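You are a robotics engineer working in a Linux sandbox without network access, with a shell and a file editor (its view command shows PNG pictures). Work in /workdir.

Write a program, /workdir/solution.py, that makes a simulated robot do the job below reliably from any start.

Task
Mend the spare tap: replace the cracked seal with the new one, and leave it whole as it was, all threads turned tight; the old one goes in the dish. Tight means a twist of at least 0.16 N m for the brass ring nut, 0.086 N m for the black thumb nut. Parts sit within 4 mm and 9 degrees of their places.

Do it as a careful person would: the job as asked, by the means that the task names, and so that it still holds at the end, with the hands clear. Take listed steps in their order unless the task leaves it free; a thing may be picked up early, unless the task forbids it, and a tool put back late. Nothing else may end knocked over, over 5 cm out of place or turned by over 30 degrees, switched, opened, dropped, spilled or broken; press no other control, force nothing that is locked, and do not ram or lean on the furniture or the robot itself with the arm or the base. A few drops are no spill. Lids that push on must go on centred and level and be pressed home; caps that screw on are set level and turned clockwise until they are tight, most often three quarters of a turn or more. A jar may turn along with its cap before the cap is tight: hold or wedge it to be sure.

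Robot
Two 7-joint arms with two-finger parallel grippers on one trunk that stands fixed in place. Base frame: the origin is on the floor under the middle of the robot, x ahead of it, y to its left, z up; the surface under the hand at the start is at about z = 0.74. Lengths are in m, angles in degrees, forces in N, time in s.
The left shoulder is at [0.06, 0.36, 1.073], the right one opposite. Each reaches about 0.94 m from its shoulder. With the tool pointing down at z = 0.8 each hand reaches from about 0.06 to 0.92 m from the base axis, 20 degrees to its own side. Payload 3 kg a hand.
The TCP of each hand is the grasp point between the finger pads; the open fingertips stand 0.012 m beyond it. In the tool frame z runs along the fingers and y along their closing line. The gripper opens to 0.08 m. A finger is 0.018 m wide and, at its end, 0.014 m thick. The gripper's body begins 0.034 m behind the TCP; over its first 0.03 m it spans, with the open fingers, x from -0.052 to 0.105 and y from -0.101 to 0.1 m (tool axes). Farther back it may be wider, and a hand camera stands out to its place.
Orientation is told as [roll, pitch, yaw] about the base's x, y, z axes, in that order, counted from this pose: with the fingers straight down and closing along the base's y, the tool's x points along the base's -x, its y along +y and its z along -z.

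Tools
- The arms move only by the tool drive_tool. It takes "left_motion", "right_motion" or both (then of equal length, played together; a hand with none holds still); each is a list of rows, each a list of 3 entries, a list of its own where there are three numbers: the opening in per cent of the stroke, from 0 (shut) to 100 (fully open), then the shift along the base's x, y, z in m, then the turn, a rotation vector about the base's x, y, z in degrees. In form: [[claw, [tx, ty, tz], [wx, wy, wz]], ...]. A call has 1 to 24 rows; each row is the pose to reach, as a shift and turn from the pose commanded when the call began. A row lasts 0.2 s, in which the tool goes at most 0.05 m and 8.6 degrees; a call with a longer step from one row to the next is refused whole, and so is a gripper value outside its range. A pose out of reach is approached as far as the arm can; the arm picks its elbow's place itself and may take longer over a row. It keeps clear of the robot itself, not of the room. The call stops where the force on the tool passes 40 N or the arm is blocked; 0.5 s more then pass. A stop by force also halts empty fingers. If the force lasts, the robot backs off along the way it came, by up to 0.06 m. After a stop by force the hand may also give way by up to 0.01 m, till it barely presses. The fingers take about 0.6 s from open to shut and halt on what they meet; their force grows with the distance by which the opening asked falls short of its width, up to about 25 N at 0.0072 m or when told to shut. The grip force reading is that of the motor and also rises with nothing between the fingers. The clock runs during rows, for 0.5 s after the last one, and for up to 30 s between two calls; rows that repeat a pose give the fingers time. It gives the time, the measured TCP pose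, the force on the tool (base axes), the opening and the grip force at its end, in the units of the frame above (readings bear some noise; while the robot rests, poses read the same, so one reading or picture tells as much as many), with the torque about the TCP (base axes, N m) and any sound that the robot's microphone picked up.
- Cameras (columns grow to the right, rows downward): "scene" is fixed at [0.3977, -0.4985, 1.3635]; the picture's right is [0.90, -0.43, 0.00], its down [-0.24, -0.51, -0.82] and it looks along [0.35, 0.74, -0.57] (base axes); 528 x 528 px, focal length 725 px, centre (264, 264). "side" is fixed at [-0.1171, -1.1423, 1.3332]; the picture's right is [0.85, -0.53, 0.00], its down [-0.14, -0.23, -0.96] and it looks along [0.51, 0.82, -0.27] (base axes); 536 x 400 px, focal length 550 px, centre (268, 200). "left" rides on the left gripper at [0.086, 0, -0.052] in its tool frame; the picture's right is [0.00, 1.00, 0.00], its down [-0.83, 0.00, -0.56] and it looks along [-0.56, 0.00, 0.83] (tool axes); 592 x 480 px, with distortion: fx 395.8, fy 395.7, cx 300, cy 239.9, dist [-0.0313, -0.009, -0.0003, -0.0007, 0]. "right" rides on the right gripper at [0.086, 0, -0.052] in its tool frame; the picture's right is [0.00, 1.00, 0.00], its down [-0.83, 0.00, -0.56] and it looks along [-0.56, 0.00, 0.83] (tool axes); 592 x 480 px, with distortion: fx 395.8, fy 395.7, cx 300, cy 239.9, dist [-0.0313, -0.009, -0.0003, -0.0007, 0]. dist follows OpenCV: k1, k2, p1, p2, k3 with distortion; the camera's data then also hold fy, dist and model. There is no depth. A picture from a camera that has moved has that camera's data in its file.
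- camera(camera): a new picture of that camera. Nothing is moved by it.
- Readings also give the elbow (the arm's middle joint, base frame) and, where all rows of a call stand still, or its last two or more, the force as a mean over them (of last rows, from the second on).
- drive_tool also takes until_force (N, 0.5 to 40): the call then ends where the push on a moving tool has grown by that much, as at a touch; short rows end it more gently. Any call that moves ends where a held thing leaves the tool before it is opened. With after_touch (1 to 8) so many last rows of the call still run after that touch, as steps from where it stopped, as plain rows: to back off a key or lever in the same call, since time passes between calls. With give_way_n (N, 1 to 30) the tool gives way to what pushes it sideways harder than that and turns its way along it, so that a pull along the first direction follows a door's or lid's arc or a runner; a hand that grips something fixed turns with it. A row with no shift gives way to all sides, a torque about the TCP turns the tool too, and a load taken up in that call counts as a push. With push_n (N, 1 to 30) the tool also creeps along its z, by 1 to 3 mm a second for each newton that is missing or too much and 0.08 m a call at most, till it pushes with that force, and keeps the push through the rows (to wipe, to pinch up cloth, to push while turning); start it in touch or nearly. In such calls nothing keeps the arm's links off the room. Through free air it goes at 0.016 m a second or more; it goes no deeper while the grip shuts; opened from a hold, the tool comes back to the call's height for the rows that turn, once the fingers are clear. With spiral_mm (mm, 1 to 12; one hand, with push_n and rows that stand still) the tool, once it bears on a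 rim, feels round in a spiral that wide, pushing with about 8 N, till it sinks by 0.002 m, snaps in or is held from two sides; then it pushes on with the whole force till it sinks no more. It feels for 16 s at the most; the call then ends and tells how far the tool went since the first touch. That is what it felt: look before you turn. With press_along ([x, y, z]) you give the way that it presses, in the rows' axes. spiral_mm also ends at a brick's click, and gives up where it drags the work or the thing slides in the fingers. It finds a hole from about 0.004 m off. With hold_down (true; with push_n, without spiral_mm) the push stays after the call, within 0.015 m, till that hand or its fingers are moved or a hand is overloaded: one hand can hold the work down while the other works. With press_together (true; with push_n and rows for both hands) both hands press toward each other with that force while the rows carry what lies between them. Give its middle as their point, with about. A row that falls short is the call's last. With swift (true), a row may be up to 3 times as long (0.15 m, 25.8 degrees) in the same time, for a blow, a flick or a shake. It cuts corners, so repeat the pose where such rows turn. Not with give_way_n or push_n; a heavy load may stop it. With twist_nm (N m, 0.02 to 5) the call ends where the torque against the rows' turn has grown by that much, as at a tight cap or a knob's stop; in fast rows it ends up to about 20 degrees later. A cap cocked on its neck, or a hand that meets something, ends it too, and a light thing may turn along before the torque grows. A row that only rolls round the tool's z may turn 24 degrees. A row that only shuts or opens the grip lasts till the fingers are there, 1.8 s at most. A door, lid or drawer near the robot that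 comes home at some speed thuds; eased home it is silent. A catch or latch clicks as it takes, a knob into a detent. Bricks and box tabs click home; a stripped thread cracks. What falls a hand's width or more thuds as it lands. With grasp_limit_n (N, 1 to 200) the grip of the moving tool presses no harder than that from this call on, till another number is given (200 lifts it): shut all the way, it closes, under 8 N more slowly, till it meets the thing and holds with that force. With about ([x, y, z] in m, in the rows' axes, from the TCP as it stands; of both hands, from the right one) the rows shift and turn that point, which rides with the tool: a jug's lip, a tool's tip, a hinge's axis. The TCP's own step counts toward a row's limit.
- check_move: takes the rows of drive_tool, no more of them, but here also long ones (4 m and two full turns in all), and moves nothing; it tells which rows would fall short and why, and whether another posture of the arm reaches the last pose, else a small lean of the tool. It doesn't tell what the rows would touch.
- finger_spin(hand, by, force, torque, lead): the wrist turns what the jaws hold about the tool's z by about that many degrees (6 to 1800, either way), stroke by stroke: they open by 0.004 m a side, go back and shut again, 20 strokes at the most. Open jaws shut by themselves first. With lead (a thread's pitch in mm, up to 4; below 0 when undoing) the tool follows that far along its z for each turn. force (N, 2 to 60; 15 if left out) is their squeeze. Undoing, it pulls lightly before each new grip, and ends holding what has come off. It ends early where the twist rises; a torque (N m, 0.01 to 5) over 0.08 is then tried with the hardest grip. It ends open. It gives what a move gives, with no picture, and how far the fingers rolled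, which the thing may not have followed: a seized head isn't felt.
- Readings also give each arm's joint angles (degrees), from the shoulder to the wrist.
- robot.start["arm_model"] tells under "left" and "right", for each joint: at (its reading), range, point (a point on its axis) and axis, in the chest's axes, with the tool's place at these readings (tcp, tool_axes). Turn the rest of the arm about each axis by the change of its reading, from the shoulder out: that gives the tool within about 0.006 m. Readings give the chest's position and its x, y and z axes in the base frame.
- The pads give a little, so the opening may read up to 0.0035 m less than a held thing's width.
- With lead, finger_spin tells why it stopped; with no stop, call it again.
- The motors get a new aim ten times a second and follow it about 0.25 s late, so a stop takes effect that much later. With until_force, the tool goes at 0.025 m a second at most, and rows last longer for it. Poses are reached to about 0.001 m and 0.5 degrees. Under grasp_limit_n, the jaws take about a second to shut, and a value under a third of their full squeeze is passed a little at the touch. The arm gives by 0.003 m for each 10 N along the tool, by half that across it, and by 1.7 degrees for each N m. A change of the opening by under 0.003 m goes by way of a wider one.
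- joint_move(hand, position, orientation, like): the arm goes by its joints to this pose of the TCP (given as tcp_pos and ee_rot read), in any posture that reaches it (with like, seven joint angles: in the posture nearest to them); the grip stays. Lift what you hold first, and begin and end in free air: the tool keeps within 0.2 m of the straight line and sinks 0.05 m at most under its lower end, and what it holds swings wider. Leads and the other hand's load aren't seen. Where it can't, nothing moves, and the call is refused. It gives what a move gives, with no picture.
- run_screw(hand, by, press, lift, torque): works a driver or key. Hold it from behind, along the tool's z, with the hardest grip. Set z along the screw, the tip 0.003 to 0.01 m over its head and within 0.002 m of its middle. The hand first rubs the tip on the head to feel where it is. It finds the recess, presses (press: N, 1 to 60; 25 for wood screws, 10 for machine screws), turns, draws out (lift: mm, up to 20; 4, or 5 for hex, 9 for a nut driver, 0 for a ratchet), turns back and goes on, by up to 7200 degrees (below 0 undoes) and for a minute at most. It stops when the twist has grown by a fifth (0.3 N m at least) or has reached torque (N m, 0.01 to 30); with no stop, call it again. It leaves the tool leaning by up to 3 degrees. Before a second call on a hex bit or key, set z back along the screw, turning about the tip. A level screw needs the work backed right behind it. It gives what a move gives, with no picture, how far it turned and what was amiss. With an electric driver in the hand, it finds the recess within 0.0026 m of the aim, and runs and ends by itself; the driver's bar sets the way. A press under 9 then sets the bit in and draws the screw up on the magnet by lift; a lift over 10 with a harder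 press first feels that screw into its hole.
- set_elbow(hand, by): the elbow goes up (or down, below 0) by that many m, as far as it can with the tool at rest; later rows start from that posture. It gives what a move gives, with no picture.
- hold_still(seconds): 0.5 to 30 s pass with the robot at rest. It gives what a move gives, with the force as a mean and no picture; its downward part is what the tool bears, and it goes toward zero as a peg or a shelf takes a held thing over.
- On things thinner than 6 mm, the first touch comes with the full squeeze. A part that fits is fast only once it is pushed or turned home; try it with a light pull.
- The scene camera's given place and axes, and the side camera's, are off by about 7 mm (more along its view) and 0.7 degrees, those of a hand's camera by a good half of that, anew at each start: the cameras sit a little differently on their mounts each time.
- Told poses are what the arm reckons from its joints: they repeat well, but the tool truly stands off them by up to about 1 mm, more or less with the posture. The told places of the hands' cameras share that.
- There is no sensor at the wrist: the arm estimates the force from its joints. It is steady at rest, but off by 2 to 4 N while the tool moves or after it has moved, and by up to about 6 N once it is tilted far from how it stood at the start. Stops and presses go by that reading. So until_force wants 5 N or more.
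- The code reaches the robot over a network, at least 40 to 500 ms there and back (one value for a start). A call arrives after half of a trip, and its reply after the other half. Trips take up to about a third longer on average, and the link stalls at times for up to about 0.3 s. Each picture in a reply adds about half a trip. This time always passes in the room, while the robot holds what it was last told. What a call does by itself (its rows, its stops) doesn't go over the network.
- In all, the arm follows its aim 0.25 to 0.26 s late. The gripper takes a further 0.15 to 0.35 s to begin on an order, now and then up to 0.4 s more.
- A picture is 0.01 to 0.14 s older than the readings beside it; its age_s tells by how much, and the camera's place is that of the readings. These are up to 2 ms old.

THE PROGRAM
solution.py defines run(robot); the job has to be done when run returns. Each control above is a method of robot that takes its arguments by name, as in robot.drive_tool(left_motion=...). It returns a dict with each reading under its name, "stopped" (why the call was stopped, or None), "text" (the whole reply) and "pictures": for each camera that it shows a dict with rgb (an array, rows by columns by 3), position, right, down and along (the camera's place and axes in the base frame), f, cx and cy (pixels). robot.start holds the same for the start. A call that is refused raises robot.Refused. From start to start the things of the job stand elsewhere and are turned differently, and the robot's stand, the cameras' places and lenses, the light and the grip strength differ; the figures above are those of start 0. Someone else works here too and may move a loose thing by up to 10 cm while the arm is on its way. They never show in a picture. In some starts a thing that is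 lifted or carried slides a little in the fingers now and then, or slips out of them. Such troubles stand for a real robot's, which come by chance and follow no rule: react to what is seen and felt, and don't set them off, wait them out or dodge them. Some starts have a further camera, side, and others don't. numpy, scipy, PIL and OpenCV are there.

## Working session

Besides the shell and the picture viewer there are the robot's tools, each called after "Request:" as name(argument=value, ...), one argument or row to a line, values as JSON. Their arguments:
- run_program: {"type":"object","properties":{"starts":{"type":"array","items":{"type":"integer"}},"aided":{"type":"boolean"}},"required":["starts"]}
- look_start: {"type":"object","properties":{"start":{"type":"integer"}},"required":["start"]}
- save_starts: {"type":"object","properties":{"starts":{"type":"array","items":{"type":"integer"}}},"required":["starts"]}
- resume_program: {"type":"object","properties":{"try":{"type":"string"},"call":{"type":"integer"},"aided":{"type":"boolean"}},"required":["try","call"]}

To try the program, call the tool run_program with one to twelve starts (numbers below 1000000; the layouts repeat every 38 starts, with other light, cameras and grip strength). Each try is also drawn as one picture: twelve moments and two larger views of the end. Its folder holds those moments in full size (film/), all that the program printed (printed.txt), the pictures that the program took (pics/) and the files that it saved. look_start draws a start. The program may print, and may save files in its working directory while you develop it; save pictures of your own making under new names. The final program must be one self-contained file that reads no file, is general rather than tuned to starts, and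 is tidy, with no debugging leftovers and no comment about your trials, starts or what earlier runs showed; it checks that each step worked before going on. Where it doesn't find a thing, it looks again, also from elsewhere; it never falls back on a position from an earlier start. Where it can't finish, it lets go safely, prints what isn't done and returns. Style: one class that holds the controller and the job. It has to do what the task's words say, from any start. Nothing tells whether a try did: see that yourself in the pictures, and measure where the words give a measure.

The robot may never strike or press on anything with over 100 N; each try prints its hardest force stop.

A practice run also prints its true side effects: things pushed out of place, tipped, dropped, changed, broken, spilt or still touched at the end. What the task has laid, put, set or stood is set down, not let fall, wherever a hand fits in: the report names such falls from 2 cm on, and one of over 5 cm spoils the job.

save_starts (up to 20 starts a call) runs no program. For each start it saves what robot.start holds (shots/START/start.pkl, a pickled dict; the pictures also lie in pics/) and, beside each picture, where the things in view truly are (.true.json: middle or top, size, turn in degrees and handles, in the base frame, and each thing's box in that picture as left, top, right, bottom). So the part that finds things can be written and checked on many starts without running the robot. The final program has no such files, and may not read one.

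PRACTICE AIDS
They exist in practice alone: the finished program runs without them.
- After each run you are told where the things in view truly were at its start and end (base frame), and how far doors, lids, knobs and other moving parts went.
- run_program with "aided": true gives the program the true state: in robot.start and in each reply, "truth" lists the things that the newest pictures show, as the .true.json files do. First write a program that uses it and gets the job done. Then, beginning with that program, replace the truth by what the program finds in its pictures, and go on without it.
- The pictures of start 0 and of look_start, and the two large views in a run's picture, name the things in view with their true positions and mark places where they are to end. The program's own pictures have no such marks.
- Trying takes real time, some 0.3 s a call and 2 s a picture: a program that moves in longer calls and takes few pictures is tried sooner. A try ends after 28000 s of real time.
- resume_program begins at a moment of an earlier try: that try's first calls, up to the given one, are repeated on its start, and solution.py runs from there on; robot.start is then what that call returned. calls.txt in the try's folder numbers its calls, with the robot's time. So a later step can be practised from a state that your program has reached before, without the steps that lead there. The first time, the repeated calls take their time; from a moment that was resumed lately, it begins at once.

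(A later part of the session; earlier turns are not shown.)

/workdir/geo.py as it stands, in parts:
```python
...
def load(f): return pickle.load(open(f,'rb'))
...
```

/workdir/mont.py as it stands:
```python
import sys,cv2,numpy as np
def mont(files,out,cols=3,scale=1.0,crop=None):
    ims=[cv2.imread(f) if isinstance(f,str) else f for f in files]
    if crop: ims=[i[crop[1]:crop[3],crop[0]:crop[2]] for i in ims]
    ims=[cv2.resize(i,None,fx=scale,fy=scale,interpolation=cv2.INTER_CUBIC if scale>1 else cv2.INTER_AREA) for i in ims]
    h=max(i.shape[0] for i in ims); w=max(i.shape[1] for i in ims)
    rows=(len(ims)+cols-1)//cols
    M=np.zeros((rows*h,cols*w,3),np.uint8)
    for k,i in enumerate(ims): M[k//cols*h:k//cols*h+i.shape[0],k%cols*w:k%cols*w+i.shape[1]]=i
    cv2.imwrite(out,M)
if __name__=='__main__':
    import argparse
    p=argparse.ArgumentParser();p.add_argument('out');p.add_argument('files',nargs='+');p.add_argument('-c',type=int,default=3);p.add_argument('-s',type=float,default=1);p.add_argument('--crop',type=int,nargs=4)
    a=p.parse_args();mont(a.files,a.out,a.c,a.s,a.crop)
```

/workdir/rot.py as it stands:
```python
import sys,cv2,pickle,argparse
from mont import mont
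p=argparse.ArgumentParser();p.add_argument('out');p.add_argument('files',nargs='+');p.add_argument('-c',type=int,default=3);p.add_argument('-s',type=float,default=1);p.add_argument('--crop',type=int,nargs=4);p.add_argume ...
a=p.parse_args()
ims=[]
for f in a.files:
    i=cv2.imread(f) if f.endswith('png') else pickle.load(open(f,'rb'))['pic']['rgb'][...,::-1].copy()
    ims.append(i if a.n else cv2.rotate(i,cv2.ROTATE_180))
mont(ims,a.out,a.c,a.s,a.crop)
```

View /workdir/v/a.png

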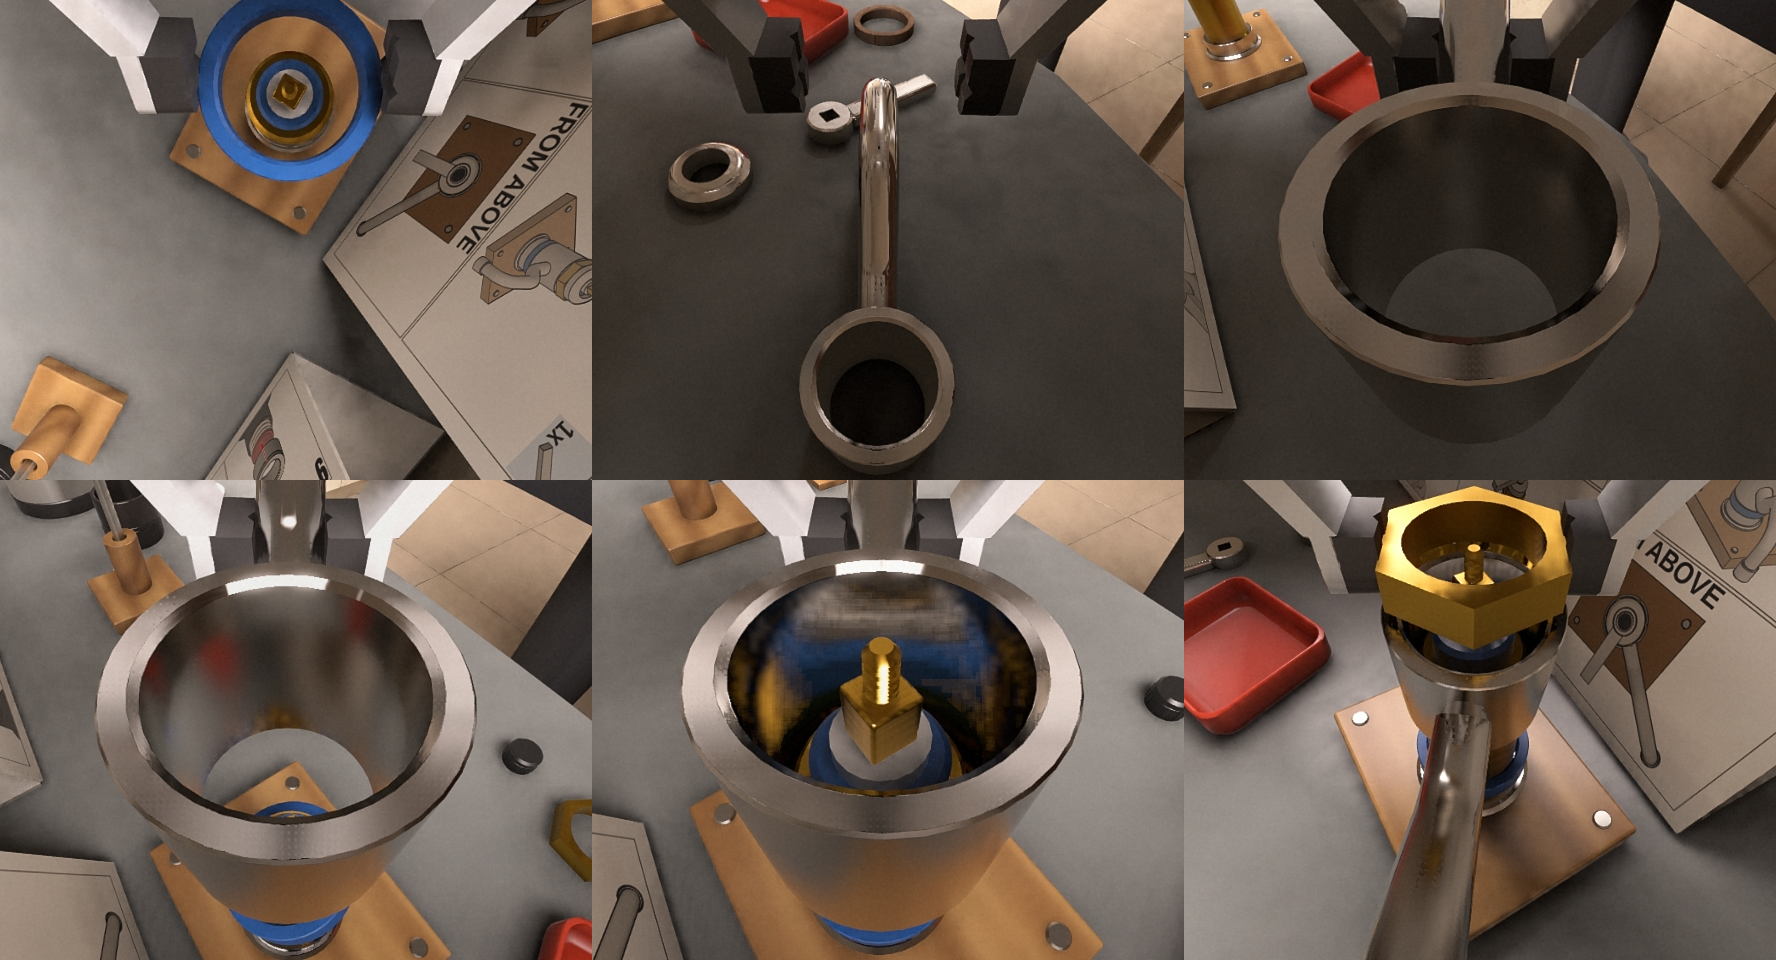

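```bash
cd /workdir; cat > base2.py <<'EOF'
import numpy as np, cv2, pickle
from scipy.spatial.transform import Rotation as Rot
np.set_printoptions(precision=2,suppress=True,linewidth=160)
DOWN = np.diag([-1.0, 1.0, -1.0])
def ori(yaw=0.0, tilt=0.0):
    return Rot.from_euler('xyz', [0, tilt, yaw], degrees=True).as_matrix()
def hd(h): return np.array([np.cos(np.radians(h)),np.sin(np.radians(h)),0])
class B:
    def __init__(s, robot):
        s.r = robot; s.last = robot.start; s.n = 0
        s.claw = 0 if s.last['left_gripper_force']>5 else min(100, s.last['left_grip_width']/0.08*100)
        s.sync()
        s.M=pickle.load(open('/workdir/shots/1/start.pkl','rb'))['arm_model']['left'] if False else None
    def sync(s): s.p,s.R=s.pos(),s.rot()
    def pos(s): return np.array(s.last['left_tcp_pos'], float)
    def rot(s): return Rot.from_euler('xyz', s.last['left_ee_rot'], degrees=True).as_matrix()
    def log(s, tag):
        l = s.last; h='left'
        print(f"[{l['time']:.1f}] {tag}: p={l[h+'_tcp_pos']} r={l[h+'_ee_rot']} F={l[h+'_contact_force']} T={l[h+'_wrist_torque']} w={l[h+'_grip_width']} gf={l[h+'_gripper_force']} q={l[h+'_joint angles']} stop={l['stopped']}")
    def path(s, poses, quiet=False, **kw):
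        for i in range(0,len(poses),24):
            ch=poses[i:i+24]
            rows=[[s.claw,(p-s.p).tolist(),Rot.from_matrix(R@s.R.T).as_rotvec(degrees=True).tolist()] for p,R in ch]
            s.last=s.r.drive_tool(left_motion=rows,**kw)
            if s.last['stopped']:
                k=min(ch,key=lambda c:np.linalg.norm(c[0]-s.pos())+0.05*np.linalg.norm(c[1]-s.rot()))
                s.p=np.r_[k[0][:2],s.pos()[2]]; s.R=k[1]; break
            s.p,s.R=ch[-1]
        if not quiet: s.log('move')
        return s.last
    def move(s, p, R=None, claw=None, step=0.04, astep=8.0, hold=0, **kw):
        if R is None: R = s.R
        p=np.array(p,float); d = p - s.p
        w = Rot.from_matrix(R @ s.R.T).as_rotvec(degrees=True)
        n = max(1, int(np.ceil(max(np.linalg.norm(d)/step, np.linalg.norm(w)/astep))))
        if claw is not None: s.claw = claw
        P=[(s.p+d*(i+1)/n, Rot.from_rotvec(w*(i+1)/n,degrees=True).as_matrix()@s.R) for i in range(n)]
        return s.path(P+P[-1:]*hold,**kw)
    def up(s,z,**kw): return s.move([*s.p[:2],z],**kw)
    def snap(s, cam='left', name=None):
        r = s.r.camera(camera=cam)
        p = r['pictures'][cam]
        s.n += 1
        pickle.dump({'pic': p, 'state': {k: v for k, v in s.last.items() if k != 'pictures'}, 'truth': r.get('truth')}, open(f"{name or s.n}_{cam}.pkl", 'wb'))
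        return p
    def call(s, name, **kw):
        s.last = getattr(s.r, name)(**kw)
        s.log(name); s.extra()
        return s.last
    def extra(s):
        t = [l for l in s.last['text'].split('\n') if not l.startswith(('left_','right_','time','chest','right joints','left joints'))]
        if t: print('    >>', t)
    def truth(s, *names):
        T = s.last.get('truth') or []
        if isinstance(T, dict): T = T['things']
        for t in T:
            if any(n in t['name'] for n in names): print('     T', t['name'], t.get('centre'), t['yaw'], t.get('tilt'), t.get('foot_top_z'))
    def grip(s, claw, **kw):
        s.claw = claw
        return s.call('drive_tool', left_motion=[[claw,[0,0,0],[0,0,0]]], **kw)
    def turn(s, deg, dz=0, step=12, **kw):
        n = int(np.ceil(abs(deg)/step))
        return s.path([(s.p+[0,0,dz*(i+1)/n],ori(deg*(i+1)/n)@s.R) for i in range(n)],**kw)
    def settle(s,xy,tol=0.00025,n=8,lever=0.21):
        for i in range(n):
            e=np.r_[np.array(xy[:2])-s.pos()[:2],0]
            print('   settle',i,e[:2]*1e3,s.last['left_ee_rot'],s.last['left_joint angles'])
            if np.linalg.norm(e)<tol: return True
            z=(s.R@DOWN)[:,2]
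            e[2]=-(e@z)/z[2]
            w=np.cross(z,e)/lever*0.8
            s.path([(s.p+e*0.8,Rot.from_rotvec(w).as_matrix()@s.R)]*2,quiet=True)
EOF
cat > e11.py <<'EOF'
def run(robot):
    b = B(robot)
    A=np.array([0.7957,0.1151,0]); P=np.array([0.629,0.191,0])
    b.up(0.92); b.move(P+[0,0,0.9],ori(-3),claw=85); b.snap(); b.move(P+[0,0,0.754]); b.grip(0); b.truth('ring nut'); b.snap()
    b.up(0.9); b.move(A+[0,0,0.9],ori(0)); b.truth('ring nut'); b.snap()
    b.settle(A); b.up(0.86); b.settle(A); b.snap(); b.truth('ring nut')
    b.up(0.84,step=0.002,until_force=5); b.truth('ring nut'); b.snap()
    for i in range(3):
        b.turn(-40); b.truth('ring nut')
    b.snap()
    for i in range(4):
        r=b.call('finger_spin',hand='left',by=900,lead=1.5,torque=0.25,force=15); b.truth('ring nut')
        if r['stopped']: break
    b.sync(); b.snap()
    b.up(0.92); b.snap(); b.truth('ring nut')
EOF
cat base2.py e11.py > solution.py; tail -5 runs/009_start1/calls.txt; grep -n '^102\|^101\|^103' runs/009_start1/calls.txt | cut -c1-200
```

```text
98 471.9 s drive_tool
99 472.0 s camera
100 474.7 s drive_tool
101 474.8 s camera
102 477.5 s drive_tool
101:101 474.8 s camera
102:102 477.5 s drive_tool
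```

Request:
resume_program(
  try="runs/009_start1",
  call=102,
  aided=true,
)

```text
start 1: the program ran to its end; ended at 665 s after 31 calls; force stops 0; side effects: none; picture: runs/014_start1/film.png
truly, at the start (base frame, m): new seal middle [0.685, 0.039, 0.744], turned -109.0 degrees; swivel spout middle [0.759, 0.063, 0.814], turned -125.0 degrees; chrome handle middle [0.761, 0.115, 0.858], turned -90.0 degrees; brass ring nut middle [0.795, 0.115, 0.832], turned -90.0 degrees; chrome dome middle [0.795, 0.115, 0.845], turned -90.0 degrees; black thumb nut middle [0.795, 0.115, 0.871], turned -90.0 degrees; cracked seal middle [0.795, 0.115, 0.775], turned -90.0 degrees; dish inside top [0.705, 0.261, 0.744], turned -68.0 degrees; short siphon middle [0.76, -0.17, 0.827], turned -90.0 degrees; air valve middle [0.64, -0.19, 0.756], turned -90.0 degrees; wooden valve holder middle [0.64, -0.19, 0.748], turned -90.0 degrees; pump chamber middle [0.725, -0.27, 0.764], turned -90.0 degrees; neck gasket middle [0.635, -0.285, 0.747], turned -90.0 degrees; wooden siphon holder middle [0.76, -0.17, 0.77], turned -90.0 degrees; dish middle [0.705, 0.261, 0.751], turned -68.0 degrees; small pump flask middle [0.76, -0.423, 0.817], turned -90.0 degrees
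truly, at the end (base frame, m): new seal middle [0.685, 0.039, 0.744], turned -109.0 degrees; swivel spout middle [0.759, 0.063, 0.814], turned -125.0 degrees; chrome handle middle [0.686, 0.38, 0.746], turned -90.0 degrees; brass ring nut middle [0.795, 0.115, 0.832], turned 5.0 degrees; chrome dome middle [0.8, 0.38, 0.746], turned -90.0 degrees; black thumb nut middle [0.619, 0.13, 0.747], turned -108.0 degrees; cracked seal middle [0.795, 0.115, 0.775], turned -90.0 degrees; dish inside top [0.705, 0.261, 0.744], turned -68.0 degrees; tap leaflet middle [0.95, 0.245, 0.883], turned -93.0 degrees; short siphon middle [0.76, -0.17, 0.827], turned -90.0 degrees; dish middle [0.705, 0.261, 0.751], turned -68.0 degrees; air valve middle [0.64, -0.19, 0.756], turned -90.0 degrees; wooden valve holder middle [0.64, -0.19, 0.748], turned -90.0 degrees; neck gasket middle [0.635, -0.285, 0.747], turned -90.0 degrees; pump chamber middle [0.725, -0.27, 0.764], turned -90.0 degrees; wooden siphon holder middle [0.76, -0.17, 0.77], turned -90.0 degrees
settle 7 [-0.5  0.2] [0.0, 0.1, 0.2] [32.1, 59.9, -23.6, 60.1, 22.7, 64.1, 9.6]
     T brass ring nut [0.796, 0.115, 0.852] 0.0 0 [0.846, 0.858]
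[498.9] move: p=[0.7963, 0.115, 0.849] r=[0.0, 0.1, 0.2] F=[0.9, 1.7, 3.5] T=[-0.06, -0.13, 0.14] w=0.0513 gf=22.1 q=[31.9, 60.8, -23.3, 60.0, 22.7, 63.3, 9.6] stop=stopped in row 7 (left hand): the force on the tool changed by as much as was asked; the commanded pose now lies on the row's line, as far along as the tool got
     T brass ring nut [0.795, 0.115, 0.841] -2.0 0 [0.835, 0.847]
[500.6] move: p=[0.7962, 0.1147, 0.8488] r=[0.1, 0.1, -39.6] F=[2.7, -0.6, 3.2] T=[0.16, 0.16, 0.32] w=0.0513 gf=21.6 q=[28.2, 59.5, -16.4, 60.4, 15.9, 62.1, -27.5] stop=None
     T brass ring nut [0.795, 0.115, 0.841] -41.0 0 [0.835, 0.847]
[502.1] move: p=[0.7959, 0.1145, 0.8486] r=[0.2, 0.2, -79.7] F=[1.6, -2.0, 1.8] T=[0.29, -0.08, 0.2] w=0.0513 gf=22.1 q=[24.1, 58.4, -9.3, 61.0, 8.8, 61.2, -64.8] stop=None
     T brass ring nut [0.795, 0.115, 0.841] -82.0 0 [0.835, 0.847]
[503.6] move: p=[0.7954, 0.1147, 0.8488] r=[0.1, 0.2, -119.5] F=[0.8, -1.2, 2.3] T=[0.19, 0.1, 0.34] w=0.0513 gf=21.7 q=[21.0, 57.9, -4.2, 61.4, 4.0, 60.6, -102.7] stop=None
     T brass ring nut [0.795, 0.115, 0.841] -121.0 0 [0.835, 0.847]
[567.2] finger_spin: p=[0.7959, 0.1154, 0.8439] r=[-0.8, 0.6, -120.0] F=[1.0, -0.1, 2.3] T=[-0.01, 0.13, 0.13] w=0.0656 gf=0.2 q=[11.2, 59.9, 12.5, 59.4, -13.1, 62.6, -96.2] stop=None
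    >> ['fingers rolled: 900.0', 'strokes: 7']
     T brass ring nut [0.795, 0.115, 0.837] 58.0 0 [0.831, 0.843]
[633.1] finger_spin: p=[0.7955, 0.116, 0.8412] r=[-1.3, 0.5, -120.0] F=[-0.4, -1.0, 3.5] T=[0.26, -0.22, 0.14] w=0.0656 gf=0.1 q=[9.9, 60.7, 15.0, 58.7, -15.5, 63.5, -95.3] stop=None
    >> ['fingers rolled: 900.0', 'strokes: 7']
     T brass ring nut [0.795, 0.115, 0.833] -124.0 0 [0.827, 0.839]
[662.5] finger_spin: p=[0.7952, 0.1149, 0.8406] r=[-1.3, 0.1, -144.6] F=[2.2, -0.4, 1.7] T=[0.2, 0.06, 0.1] w=0.0656 gf=0.1 q=[7.9, 61.3, 18.7, 58.7, -19.3, 63.7, -118.4] stop=the twist at the wrist rose to the torque asked for
    >> ['fingers rolled: 260.0', 'strokes: 4', 'stopped: the twist at the wrist rose to the torque asked for']
     T brass ring nut [0.795, 0.115, 0.832] 5.0 0 [0.826, 0.838]
[664.2] move: p=[0.7954, 0.1153, 0.9201] r=[-1.1, 0.3, -144.7] F=[-0.2, -1.8, 3.3] T=[0.25, -0.3, 0.14] w=0.0 gf=17.1 q=[7.4, 55.1, 19.9, 58.2, -18.2, 70.1, -119.0] stop=None
     T brass ring nut [0.795, 0.115, 0.832] 5.0 0 [0.826, 0.838]
```

```bash
cd /workdir; cat runs/014_start1/printed.txt | cut -c1-250 | head -40; python3 rot.py v/a.png runs/014_start1/{1,2,3,4,5,8}_left.pkl -c 3 -s 1
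```

```text
[478.5] move: p=[0.6807, 0.1165, 0.9195] r=[0.0, -20.3, -0.1] F=[0.4, 2.9, 2.7] T=[-0.19, -0.15, 0.22] w=0.0801 gf=0.0 q=[53.8, 28.7, -32.1, 115.0, 15.0, 22.3, 14.3] stop=None
[479.8] move: p=[0.6291, 0.1905, 0.9001] r=[-0.4, -0.1, -2.9] F=[0.7, -0.4, 1.9] T=[0.21, -0.34, 0.18] w=0.068 gf=0.0 q=[46.2, 24.0, -30.7, 117.3, 18.2, 43.1, 1.4] stop=None
[481.5] move: p=[0.629, 0.1907, 0.754] r=[0.1, 0.1, -2.8] F=[0.3, 0.8, 2.9] T=[-0.03, -0.16, 0.24] w=0.068 gf=0.0 q=[38.3, 41.4, -20.5, 113.9, 27.8, 29.6, -4.8] stop=None
[483.2] drive_tool: p=[0.6288, 0.1914, 0.7534] r=[0.0, 0.0, -2.8] F=[0.7, 0.7, 2.7] T=[0.07, -0.05, 0.19] w=0.0513 gf=22.0 q=[38.2, 41.4, -20.3, 113.9, 27.9, 29.5, -4.9] stop=None
     T brass ring nut [0.629, 0.191, 0.746] -3.0 0 [0.74, 0.752]
[485.1] move: p=[0.6285, 0.1913, 0.9] r=[0.0, 0.0, -2.8] F=[2.2, -0.3, 1.7] T=[0.23, -0.03, 0.02] w=0.0513 gf=22.4 q=[45.7, 23.8, -30.2, 117.3, 17.3, 43.2, 2.1] stop=None
[486.9] move: p=[0.7956, 0.1149, 0.8997] r=[-0.1, 0.1, 0.2] F=[-0.1, 0.1, 1.9] T=[0.14, -0.21, 0.13] w=0.0513 gf=21.9 q=[32.7, 56.8, -24.8, 59.9, 22.4, 67.6, 9.8] stop=None
     T brass ring nut [0.796, 0.115, 0.892] 0.0 0 [0.886, 0.898]
   settle 0 [0.1 0.2] [-0.1, 0.1, 0.2] [32.7, 56.8, -24.8, 59.9, 22.4, 67.6, 9.8]
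[488.2] move: p=[0.7954, 0.1156, 0.86] r=[-0.1, 0.1, 0.2] F=[-0.3, 0.5, 2.3] T=[0.12, -0.22, 0.04] w=0.0513 gf=21.9 q=[32.2, 59.6, -23.7, 60.6, 22.8, 64.0, 9.5] stop=None
   settle 0 [ 0.3 -0.5] [-0.1, 0.1, 0.2] [32.2, 59.6, -23.7, 60.6, 22.8, 64.0, 9.5]
   settle 1 [0.4 0.5] [0.0, 0.1, 0.2] [32.2, 59.8, -23.7, 60.4, 22.8, 64.0, 9.6]
   settle 2 [-0.7  0.1] [0.0, 0.1, 0.2] [32.1, 60.0, -23.6, 59.9, 22.7, 64.2, 9.6]
   settle 3 [ 0.7 -0.5] [0.0, 0.1, 0.2] [32.3, 59.6, -23.7, 60.7, 22.7, 64.0, 9.5]
   settle 4 [-0.7  0.3] [0.0, 0.1, 0.2] [32.1, 60.0, -23.6, 59.9, 22.7, 64.2, 9.6]
   settle 5 [0.2 0.5] [0.0, 0.1, 0.2] [32.2, 59.7, -23.6, 60.4, 22.7, 64.1, 9.6]
   settle 6 [ 0.5 -0.6] [0.0, 0.1, 0.2] [32.2, 59.6, -23.6, 60.7, 22.7, 63.9, 9.5]
   settle 7 [-0.5  0.2] [0.0, 0.1, 0.2] [32.1, 59.9, -23.6, 60.1, 22.7, 64.1, 9.6]
     T brass ring nut [0.796, 0.115, 0.852] 0.0 0 [0.846, 0.858]
[498.9] move: p=[0.7963, 0.115, 0.849] r=[0.0, 0.1, 0.2] F=[0.9, 1.7, 3.5] T=[-0.06, -0.13, 0.14] w=0.0513 gf=22.1 q=[31.9, 60.8, -23.3, 60.0, 22.7, 63.3, 9.6] stop=stopped in row 7 (left hand): the force on the tool changed by as much as was asked; 
     T brass ring nut [0.795, 0.115, 0.841] -2.0 0 [0.835, 0.847]
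[500.6] move: p=[0.7962, 0.1147, 0.8488] r=[0.1, 0.1, -39.6] F=[2.7, -0.6, 3.2] T=[0.16, 0.16, 0.32] w=0.0513 gf=21.6 q=[28.2, 59.5, -16.4, 60.4, 15.9, 62.1, -27.5] stop=None
     T brass ring nut [0.795, 0.115, 0.841] -41.0 0 [0.835, 0.847]
[502.1] move: p=[0.7959, 0.1145, 0.8486] r=[0.2, 0.2, -79.7] F=[1.6, -2.0, 1.8] T=[0.29, -0.08, 0.2] w=0.0513 gf=22.1 q=[24.1, 58.4, -9.3, 61.0, 8.8, 61.2, -64.8] stop=None
     T brass ring nut [0.795, 0.115, 0.841] -82.0 0 [0.835, 0.847]
[503.6] move: p=[0.7954, 0.1147, 0.8488] r=[0.1, 0.2, -119.5] F=[0.8, -1.2, 2.3] T=[0.19, 0.1, 0.34] w=0.0513 gf=21.7 q=[21.0, 57.9, -4.2, 61.4, 4.0, 60.6, -102.7] stop=None
     T brass ring nut [0.795, 0.115, 0.841] -121.0 0 [0.835, 0.847]
[567.2] finger_spin: p=[0.7959, 0.1154, 0.8439] r=[-0.8, 0.6, -120.0] F=[1.0, -0.1, 2.3] T=[-0.01, 0.13, 0.13] w=0.0656 gf=0.2 q=[11.2, 59.9, 12.5, 59.4, -13.1, 62.6, -96.2] stop=None
    >> ['fingers rolled: 900.0', 'strokes: 7']
     T brass ring nut [0.795, 0.115, 0.837] 58.0 0 [0.831, 0.843]
[633.1] finger_spin: p=[0.7955, 0.116, 0.8412] r=[-1.3, 0.5, -120.0] F=[-0.4, -1.0, 3.5] T=[0.26, -0.22, 0.14] w=0.0656 gf=0.1 q=[9.9, 60.7, 15.0, 58.7, -15.5, 63.5, -95.3] stop=None
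    >> ['fingers rolled: 900.0', 'strokes: 7']
     T brass ring nut [0.795, 0.115, 0.833] -124.0 0 [0.827, 0.839]
[662.5] finger_spin: p=[0.7952, 0.1149, 0.8406] r=[-1.3, 0.1, -144.6] F=[2.2, -0.4, 1.7] T=[0.2, 0.06, 0.1] w=0.0656 gf=0.1 q=[7.9, 61.3, 18.7, 58.7, -19.3, 63.7, -118.4] stop=the twist at the wrist rose to the torque asked for
    >> ['fingers rolled: 260.0', 'strokes: 4', 'stopped: the twist at the wrist rose to the torque asked for']
     T brass ring nut [0.795, 0.115, 0.832] 5.0 0 [0.826, 0.838]
[664.2] move: p=[0.7954, 0.1153, 0.9201] r=[-1.1, 0.3, -144.7] F=[-0.2, -1.8, 3.3] T=[0.25, -0.3, 0.14] w=0.0 gf=17.1 q=[7.4, 55.1, 19.9, 58.2, -18.2, 70.1, -119.0] stop=None
     T brass ring nut [0.795, 0.115, 0.832] 5.0 0 [0.826, 0.838]
```

View /workdir/v/a.png

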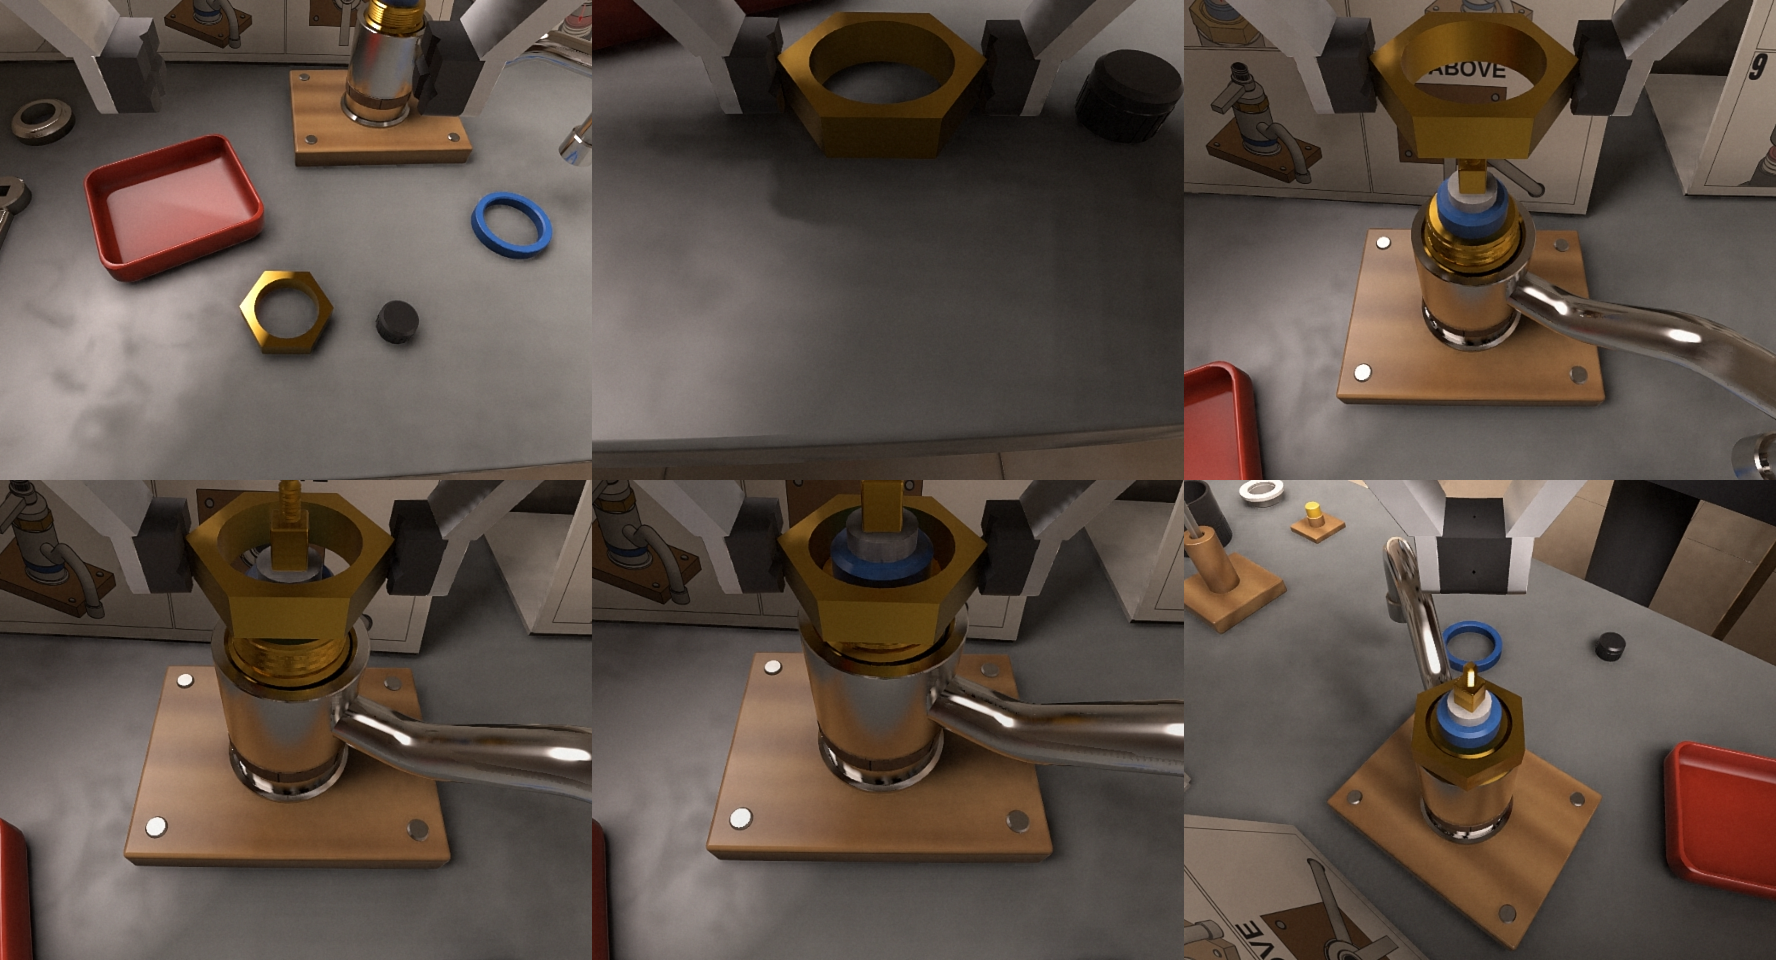

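```bash
cd /workdir; cat > e12.py <<'EOF'
def run(robot):
    b = B(robot)
    A=np.array([0.7957,0.1151,0.92])
    b.move(A,ori(0),hold=2)
    def show(tag,d): print(tag,np.array(d)*1e3,'meas',(b.pos()-A)*1e3,b.last['left_ee_rot'],b.last['left_joint angles'])
    for ax in np.eye(3)[:2]:
        for k in list(range(1,12))+list(range(10,-1,-1)):
            d=ax*k*0.0002; b.move(A+d,quiet=True); show('cmd',d)
    for k in list(range(1,10))+list(range(8,-1,-1)):
        b.move(A,ori(0,k*0.1),quiet=True); show('rot',[k*1e-4])
    for k in range(10):
        d=np.array([k*0.00015,-k*0.00015,0]); b.move(A+d+[0,0,0.005],quiet=True); b.move(A+d,quiet=True); show('via z',d)
    for k in range(10):
        d=np.array([k*0.00015,-k*0.00015,0]); b.move(A+d+[0.004,0.004,0],quiet=True); b.move(A+d,quiet=True); show('via xy',d)
EOF
cat base2.py e12.py > solution.py; tail -2 runs/014_start1/calls.txt
```

```text
132 664.2 s drive_tool
133 664.4 s camera
```

Request:
resume_program(
  try="runs/009_start1",
  call=102,
  aided=true,
)

```text
start 1: the program ran to its end; ended at 567 s after 103 calls; force stops 0; side effects: none; picture: runs/015_start1/film.png
truly, at the start (base frame, m): new seal middle [0.685, 0.039, 0.744], turned -109.0 degrees; swivel spout middle [0.759, 0.063, 0.814], turned -125.0 degrees; chrome handle middle [0.761, 0.115, 0.858], turned -90.0 degrees; brass ring nut middle [0.795, 0.115, 0.832], turned -90.0 degrees; chrome dome middle [0.795, 0.115, 0.845], turned -90.0 degrees; black thumb nut middle [0.795, 0.115, 0.871], turned -90.0 degrees; cracked seal middle [0.795, 0.115, 0.775], turned -90.0 degrees; dish inside top [0.705, 0.261, 0.744], turned -68.0 degrees; short siphon middle [0.76, -0.17, 0.827], turned -90.0 degrees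; air valve middle [0.64, -0.19, 0.756], turned -90.0 degrees; wooden valve holder middle [0.64, -0.19, 0.748], turned -90.0 degrees; pump chamber middle [0.725, -0.27, 0.764], turned -90.0 degrees; neck gasket middle [0.635, -0.285, 0.747], turned -90.0 degrees; wooden siphon holder middle [0.76, -0.17, 0.77], turned -90.0 degrees; dish middle [0.705, 0.261, 0.751], turned -68.0 degrees; small pump flask middle [0.76, -0.423, 0.817], turned -90.0 degrees
truly, at the end (base frame, m): new seal middle [0.685, 0.039, 0.744], turned -109.0 degrees; swivel spout middle [0.759, 0.063, 0.814], turned -125.0 degrees; chrome handle middle [0.686, 0.38, 0.746], turned -90.0 degrees; brass ring nut middle [0.629, 0.191, 0.746], turned -3.0 degrees; chrome dome middle [0.8, 0.38, 0.746], turned -90.0 degrees; black thumb nut middle [0.619, 0.13, 0.747], turned -108.0 degrees; cracked seal middle [0.795, 0.115, 0.775], turned -90.0 degrees; dish inside top [0.705, 0.261, 0.744], turned -68.0 degrees; tap leaflet middle [0.95, 0.245, 0.883], turned -93.0 degrees; short siphon middle [0.76, -0.17, 0.827], turned -90.0 degrees; dish middle [0.705, 0.261, 0.751], turned -68.0 degrees; air valve middle [0.64, -0.19, 0.756], turned -90.0 degrees; wooden valve holder middle [0.64, -0.19, 0.748], turned -90.0 degrees; neck gasket middle [0.635, -0.285, 0.747], turned -90.0 degrees; pump chamber middle [0.725, -0.27, 0.764], turned -90.0 degrees; wooden siphon holder middle [0.76, -0.17, 0.77], turned -90.0 degrees
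[0.3] meas [0.1 0.1 0.3] [-0.1, 0.2, 0.0] [31.7, 55.2, -23.4, 59.1, 20.6, 69.5, 10.2]
rot [0.2] meas [ 0.1 -0.1  0.2] [-0.1, 0.2, 0.0] [31.7, 55.2, -23.4, 59.1, 20.5, 69.4, 10.2]
rot [0.1] meas [0.1 0.  0.2] [-0.1, 0.2, 0.0] [31.7, 55.2, -23.4, 59.1, 20.5, 69.4, 10.2]
rot [0.] meas [ 0.1 -0.1  0.2] [-0.1, 0.2, 0.0] [31.7, 55.2, -23.4, 59.1, 20.5, 69.4, 10.2]
via z [0. 0. 0.] meas [-0.1  0.  -0.8] [-0.1, 0.2, 0.0] [31.6, 55.3, -23.3, 59.1, 20.5, 69.4, 10.3]
via z [ 0.15 -0.15  0.  ] meas [ 0.1  0.  -0.4] [-0.1, 0.2, 0.0] [31.6, 55.3, -23.2, 59.0, 20.4, 69.4, 10.3]
via z [ 0.3 -0.3  0. ] meas [ 0.1  0.  -0.2] [-0.1, 0.2, 0.0] [31.5, 55.3, -23.1, 59.0, 20.3, 69.4, 10.3]
via z [ 0.45 -0.45  0.  ] meas [ 0.1 -0.1 -0.5] [-0.1, 0.2, 0.0] [31.5, 55.3, -23.0, 59.0, 20.3, 69.4, 10.4]
via z [ 0.6 -0.6  0. ] meas [ 0.5 -0.2 -0.2] [-0.1, 0.2, 0.0] [31.4, 55.3, -22.9, 58.9, 20.2, 69.5, 10.4]
via z [ 0.75 -0.75  0.  ] meas [ 0.9 -0.6 -0.3] [-0.1, 0.2, 0.0] [32.8, 56.0, -25.6, 58.4, 22.6, 70.0, 9.6]
via z [ 0.9 -0.9  0. ] meas [ 0.8 -1.1  0.2] [-0.1, 0.2, 0.0] [32.7, 56.0, -25.5, 58.5, 22.5, 70.0, 9.7]
via z [ 1.05 -1.05  0.  ] meas [ 0.4 -1.1  0.1] [-0.1, 0.2, 0.0] [32.7, 55.9, -25.4, 58.5, 22.4, 70.0, 9.7]
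via z [ 1.2 -1.2  0. ] meas [ 0.7 -1.3 -0.1] [-0.1, 0.2, 0.0] [32.7, 56.0, -25.3, 58.4, 22.3, 70.0, 9.8]
via z [ 1.35 -1.35  0.  ] meas [ 0.9 -0.6  0. ] [-0.1, 0.2, 0.0] [32.5, 56.0, -25.2, 58.4, 22.2, 70.0, 9.7]
via xy [0. 0. 0.] meas [-0.5  0.7 -0.2] [-0.1, 0.2, -0.1] [32.8, 55.4, -25.2, 59.5, 22.1, 69.5, 9.6]
via xy [ 0.15 -0.15  0.  ] meas [-0.5  0.5 -0.3] [-0.1, 0.2, -0.1] [32.7, 55.4, -25.1, 59.4, 22.1, 69.5, 9.6]
via xy [ 0.3 -0.3  0. ] meas [-0.3 -0.5 -0.2] [-0.1, 0.2, -0.1] [32.7, 55.5, -25.0, 59.2, 22.0, 69.6, 9.7]
via xy [ 0.45 -0.45  0.  ] meas [-0.3  0.1 -0.3] [-0.1, 0.2, 0.0] [32.6, 55.5, -24.9, 59.3, 21.9, 69.6, 9.7]
via xy [ 0.6 -0.6  0. ] meas [-0.3 -0.3 -0.1] [-0.1, 0.2, -0.1] [32.5, 55.5, -24.8, 59.2, 21.8, 69.6, 9.8]
via xy [ 0.75 -0.75  0.  ] meas [ 0.5 -0.2 -1. ] [-0.1, 0.2, 0.0] [32.4, 55.7, -24.7, 58.8, 21.7, 69.7, 9.8]
via xy [ 0.9 -0.9  0. ] meas [ 0.  -0.3 -0.2] [-0.1, 0.2, 0.0] [32.4, 55.5, -24.6, 59.1, 21.6, 69.6, 9.9]
via xy [ 1.05 -1.05  0.  ] meas [ 0.2 -0.4 -0.3] [-0.1, 0.2, 0.0] [32.3, 55.5, -24.5, 59.0, 21.6, 69.6, 9.9]
via xy [ 1.2 -1.2  0. ] meas [ 0.3 -0.9  0.1] [-0.1, 0.2, 0.0] [32.2, 55.6, -24.4, 58.8, 21.5, 69.7, 10.0]
via xy [ 1.35 -1.35  0.  ] meas [ 0.4 -0.6 -1. ] [-0.1, 0.2, 0.0] [32.2, 55.7, -24.3, 58.8, 21.4, 69.6, 10.0]
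```

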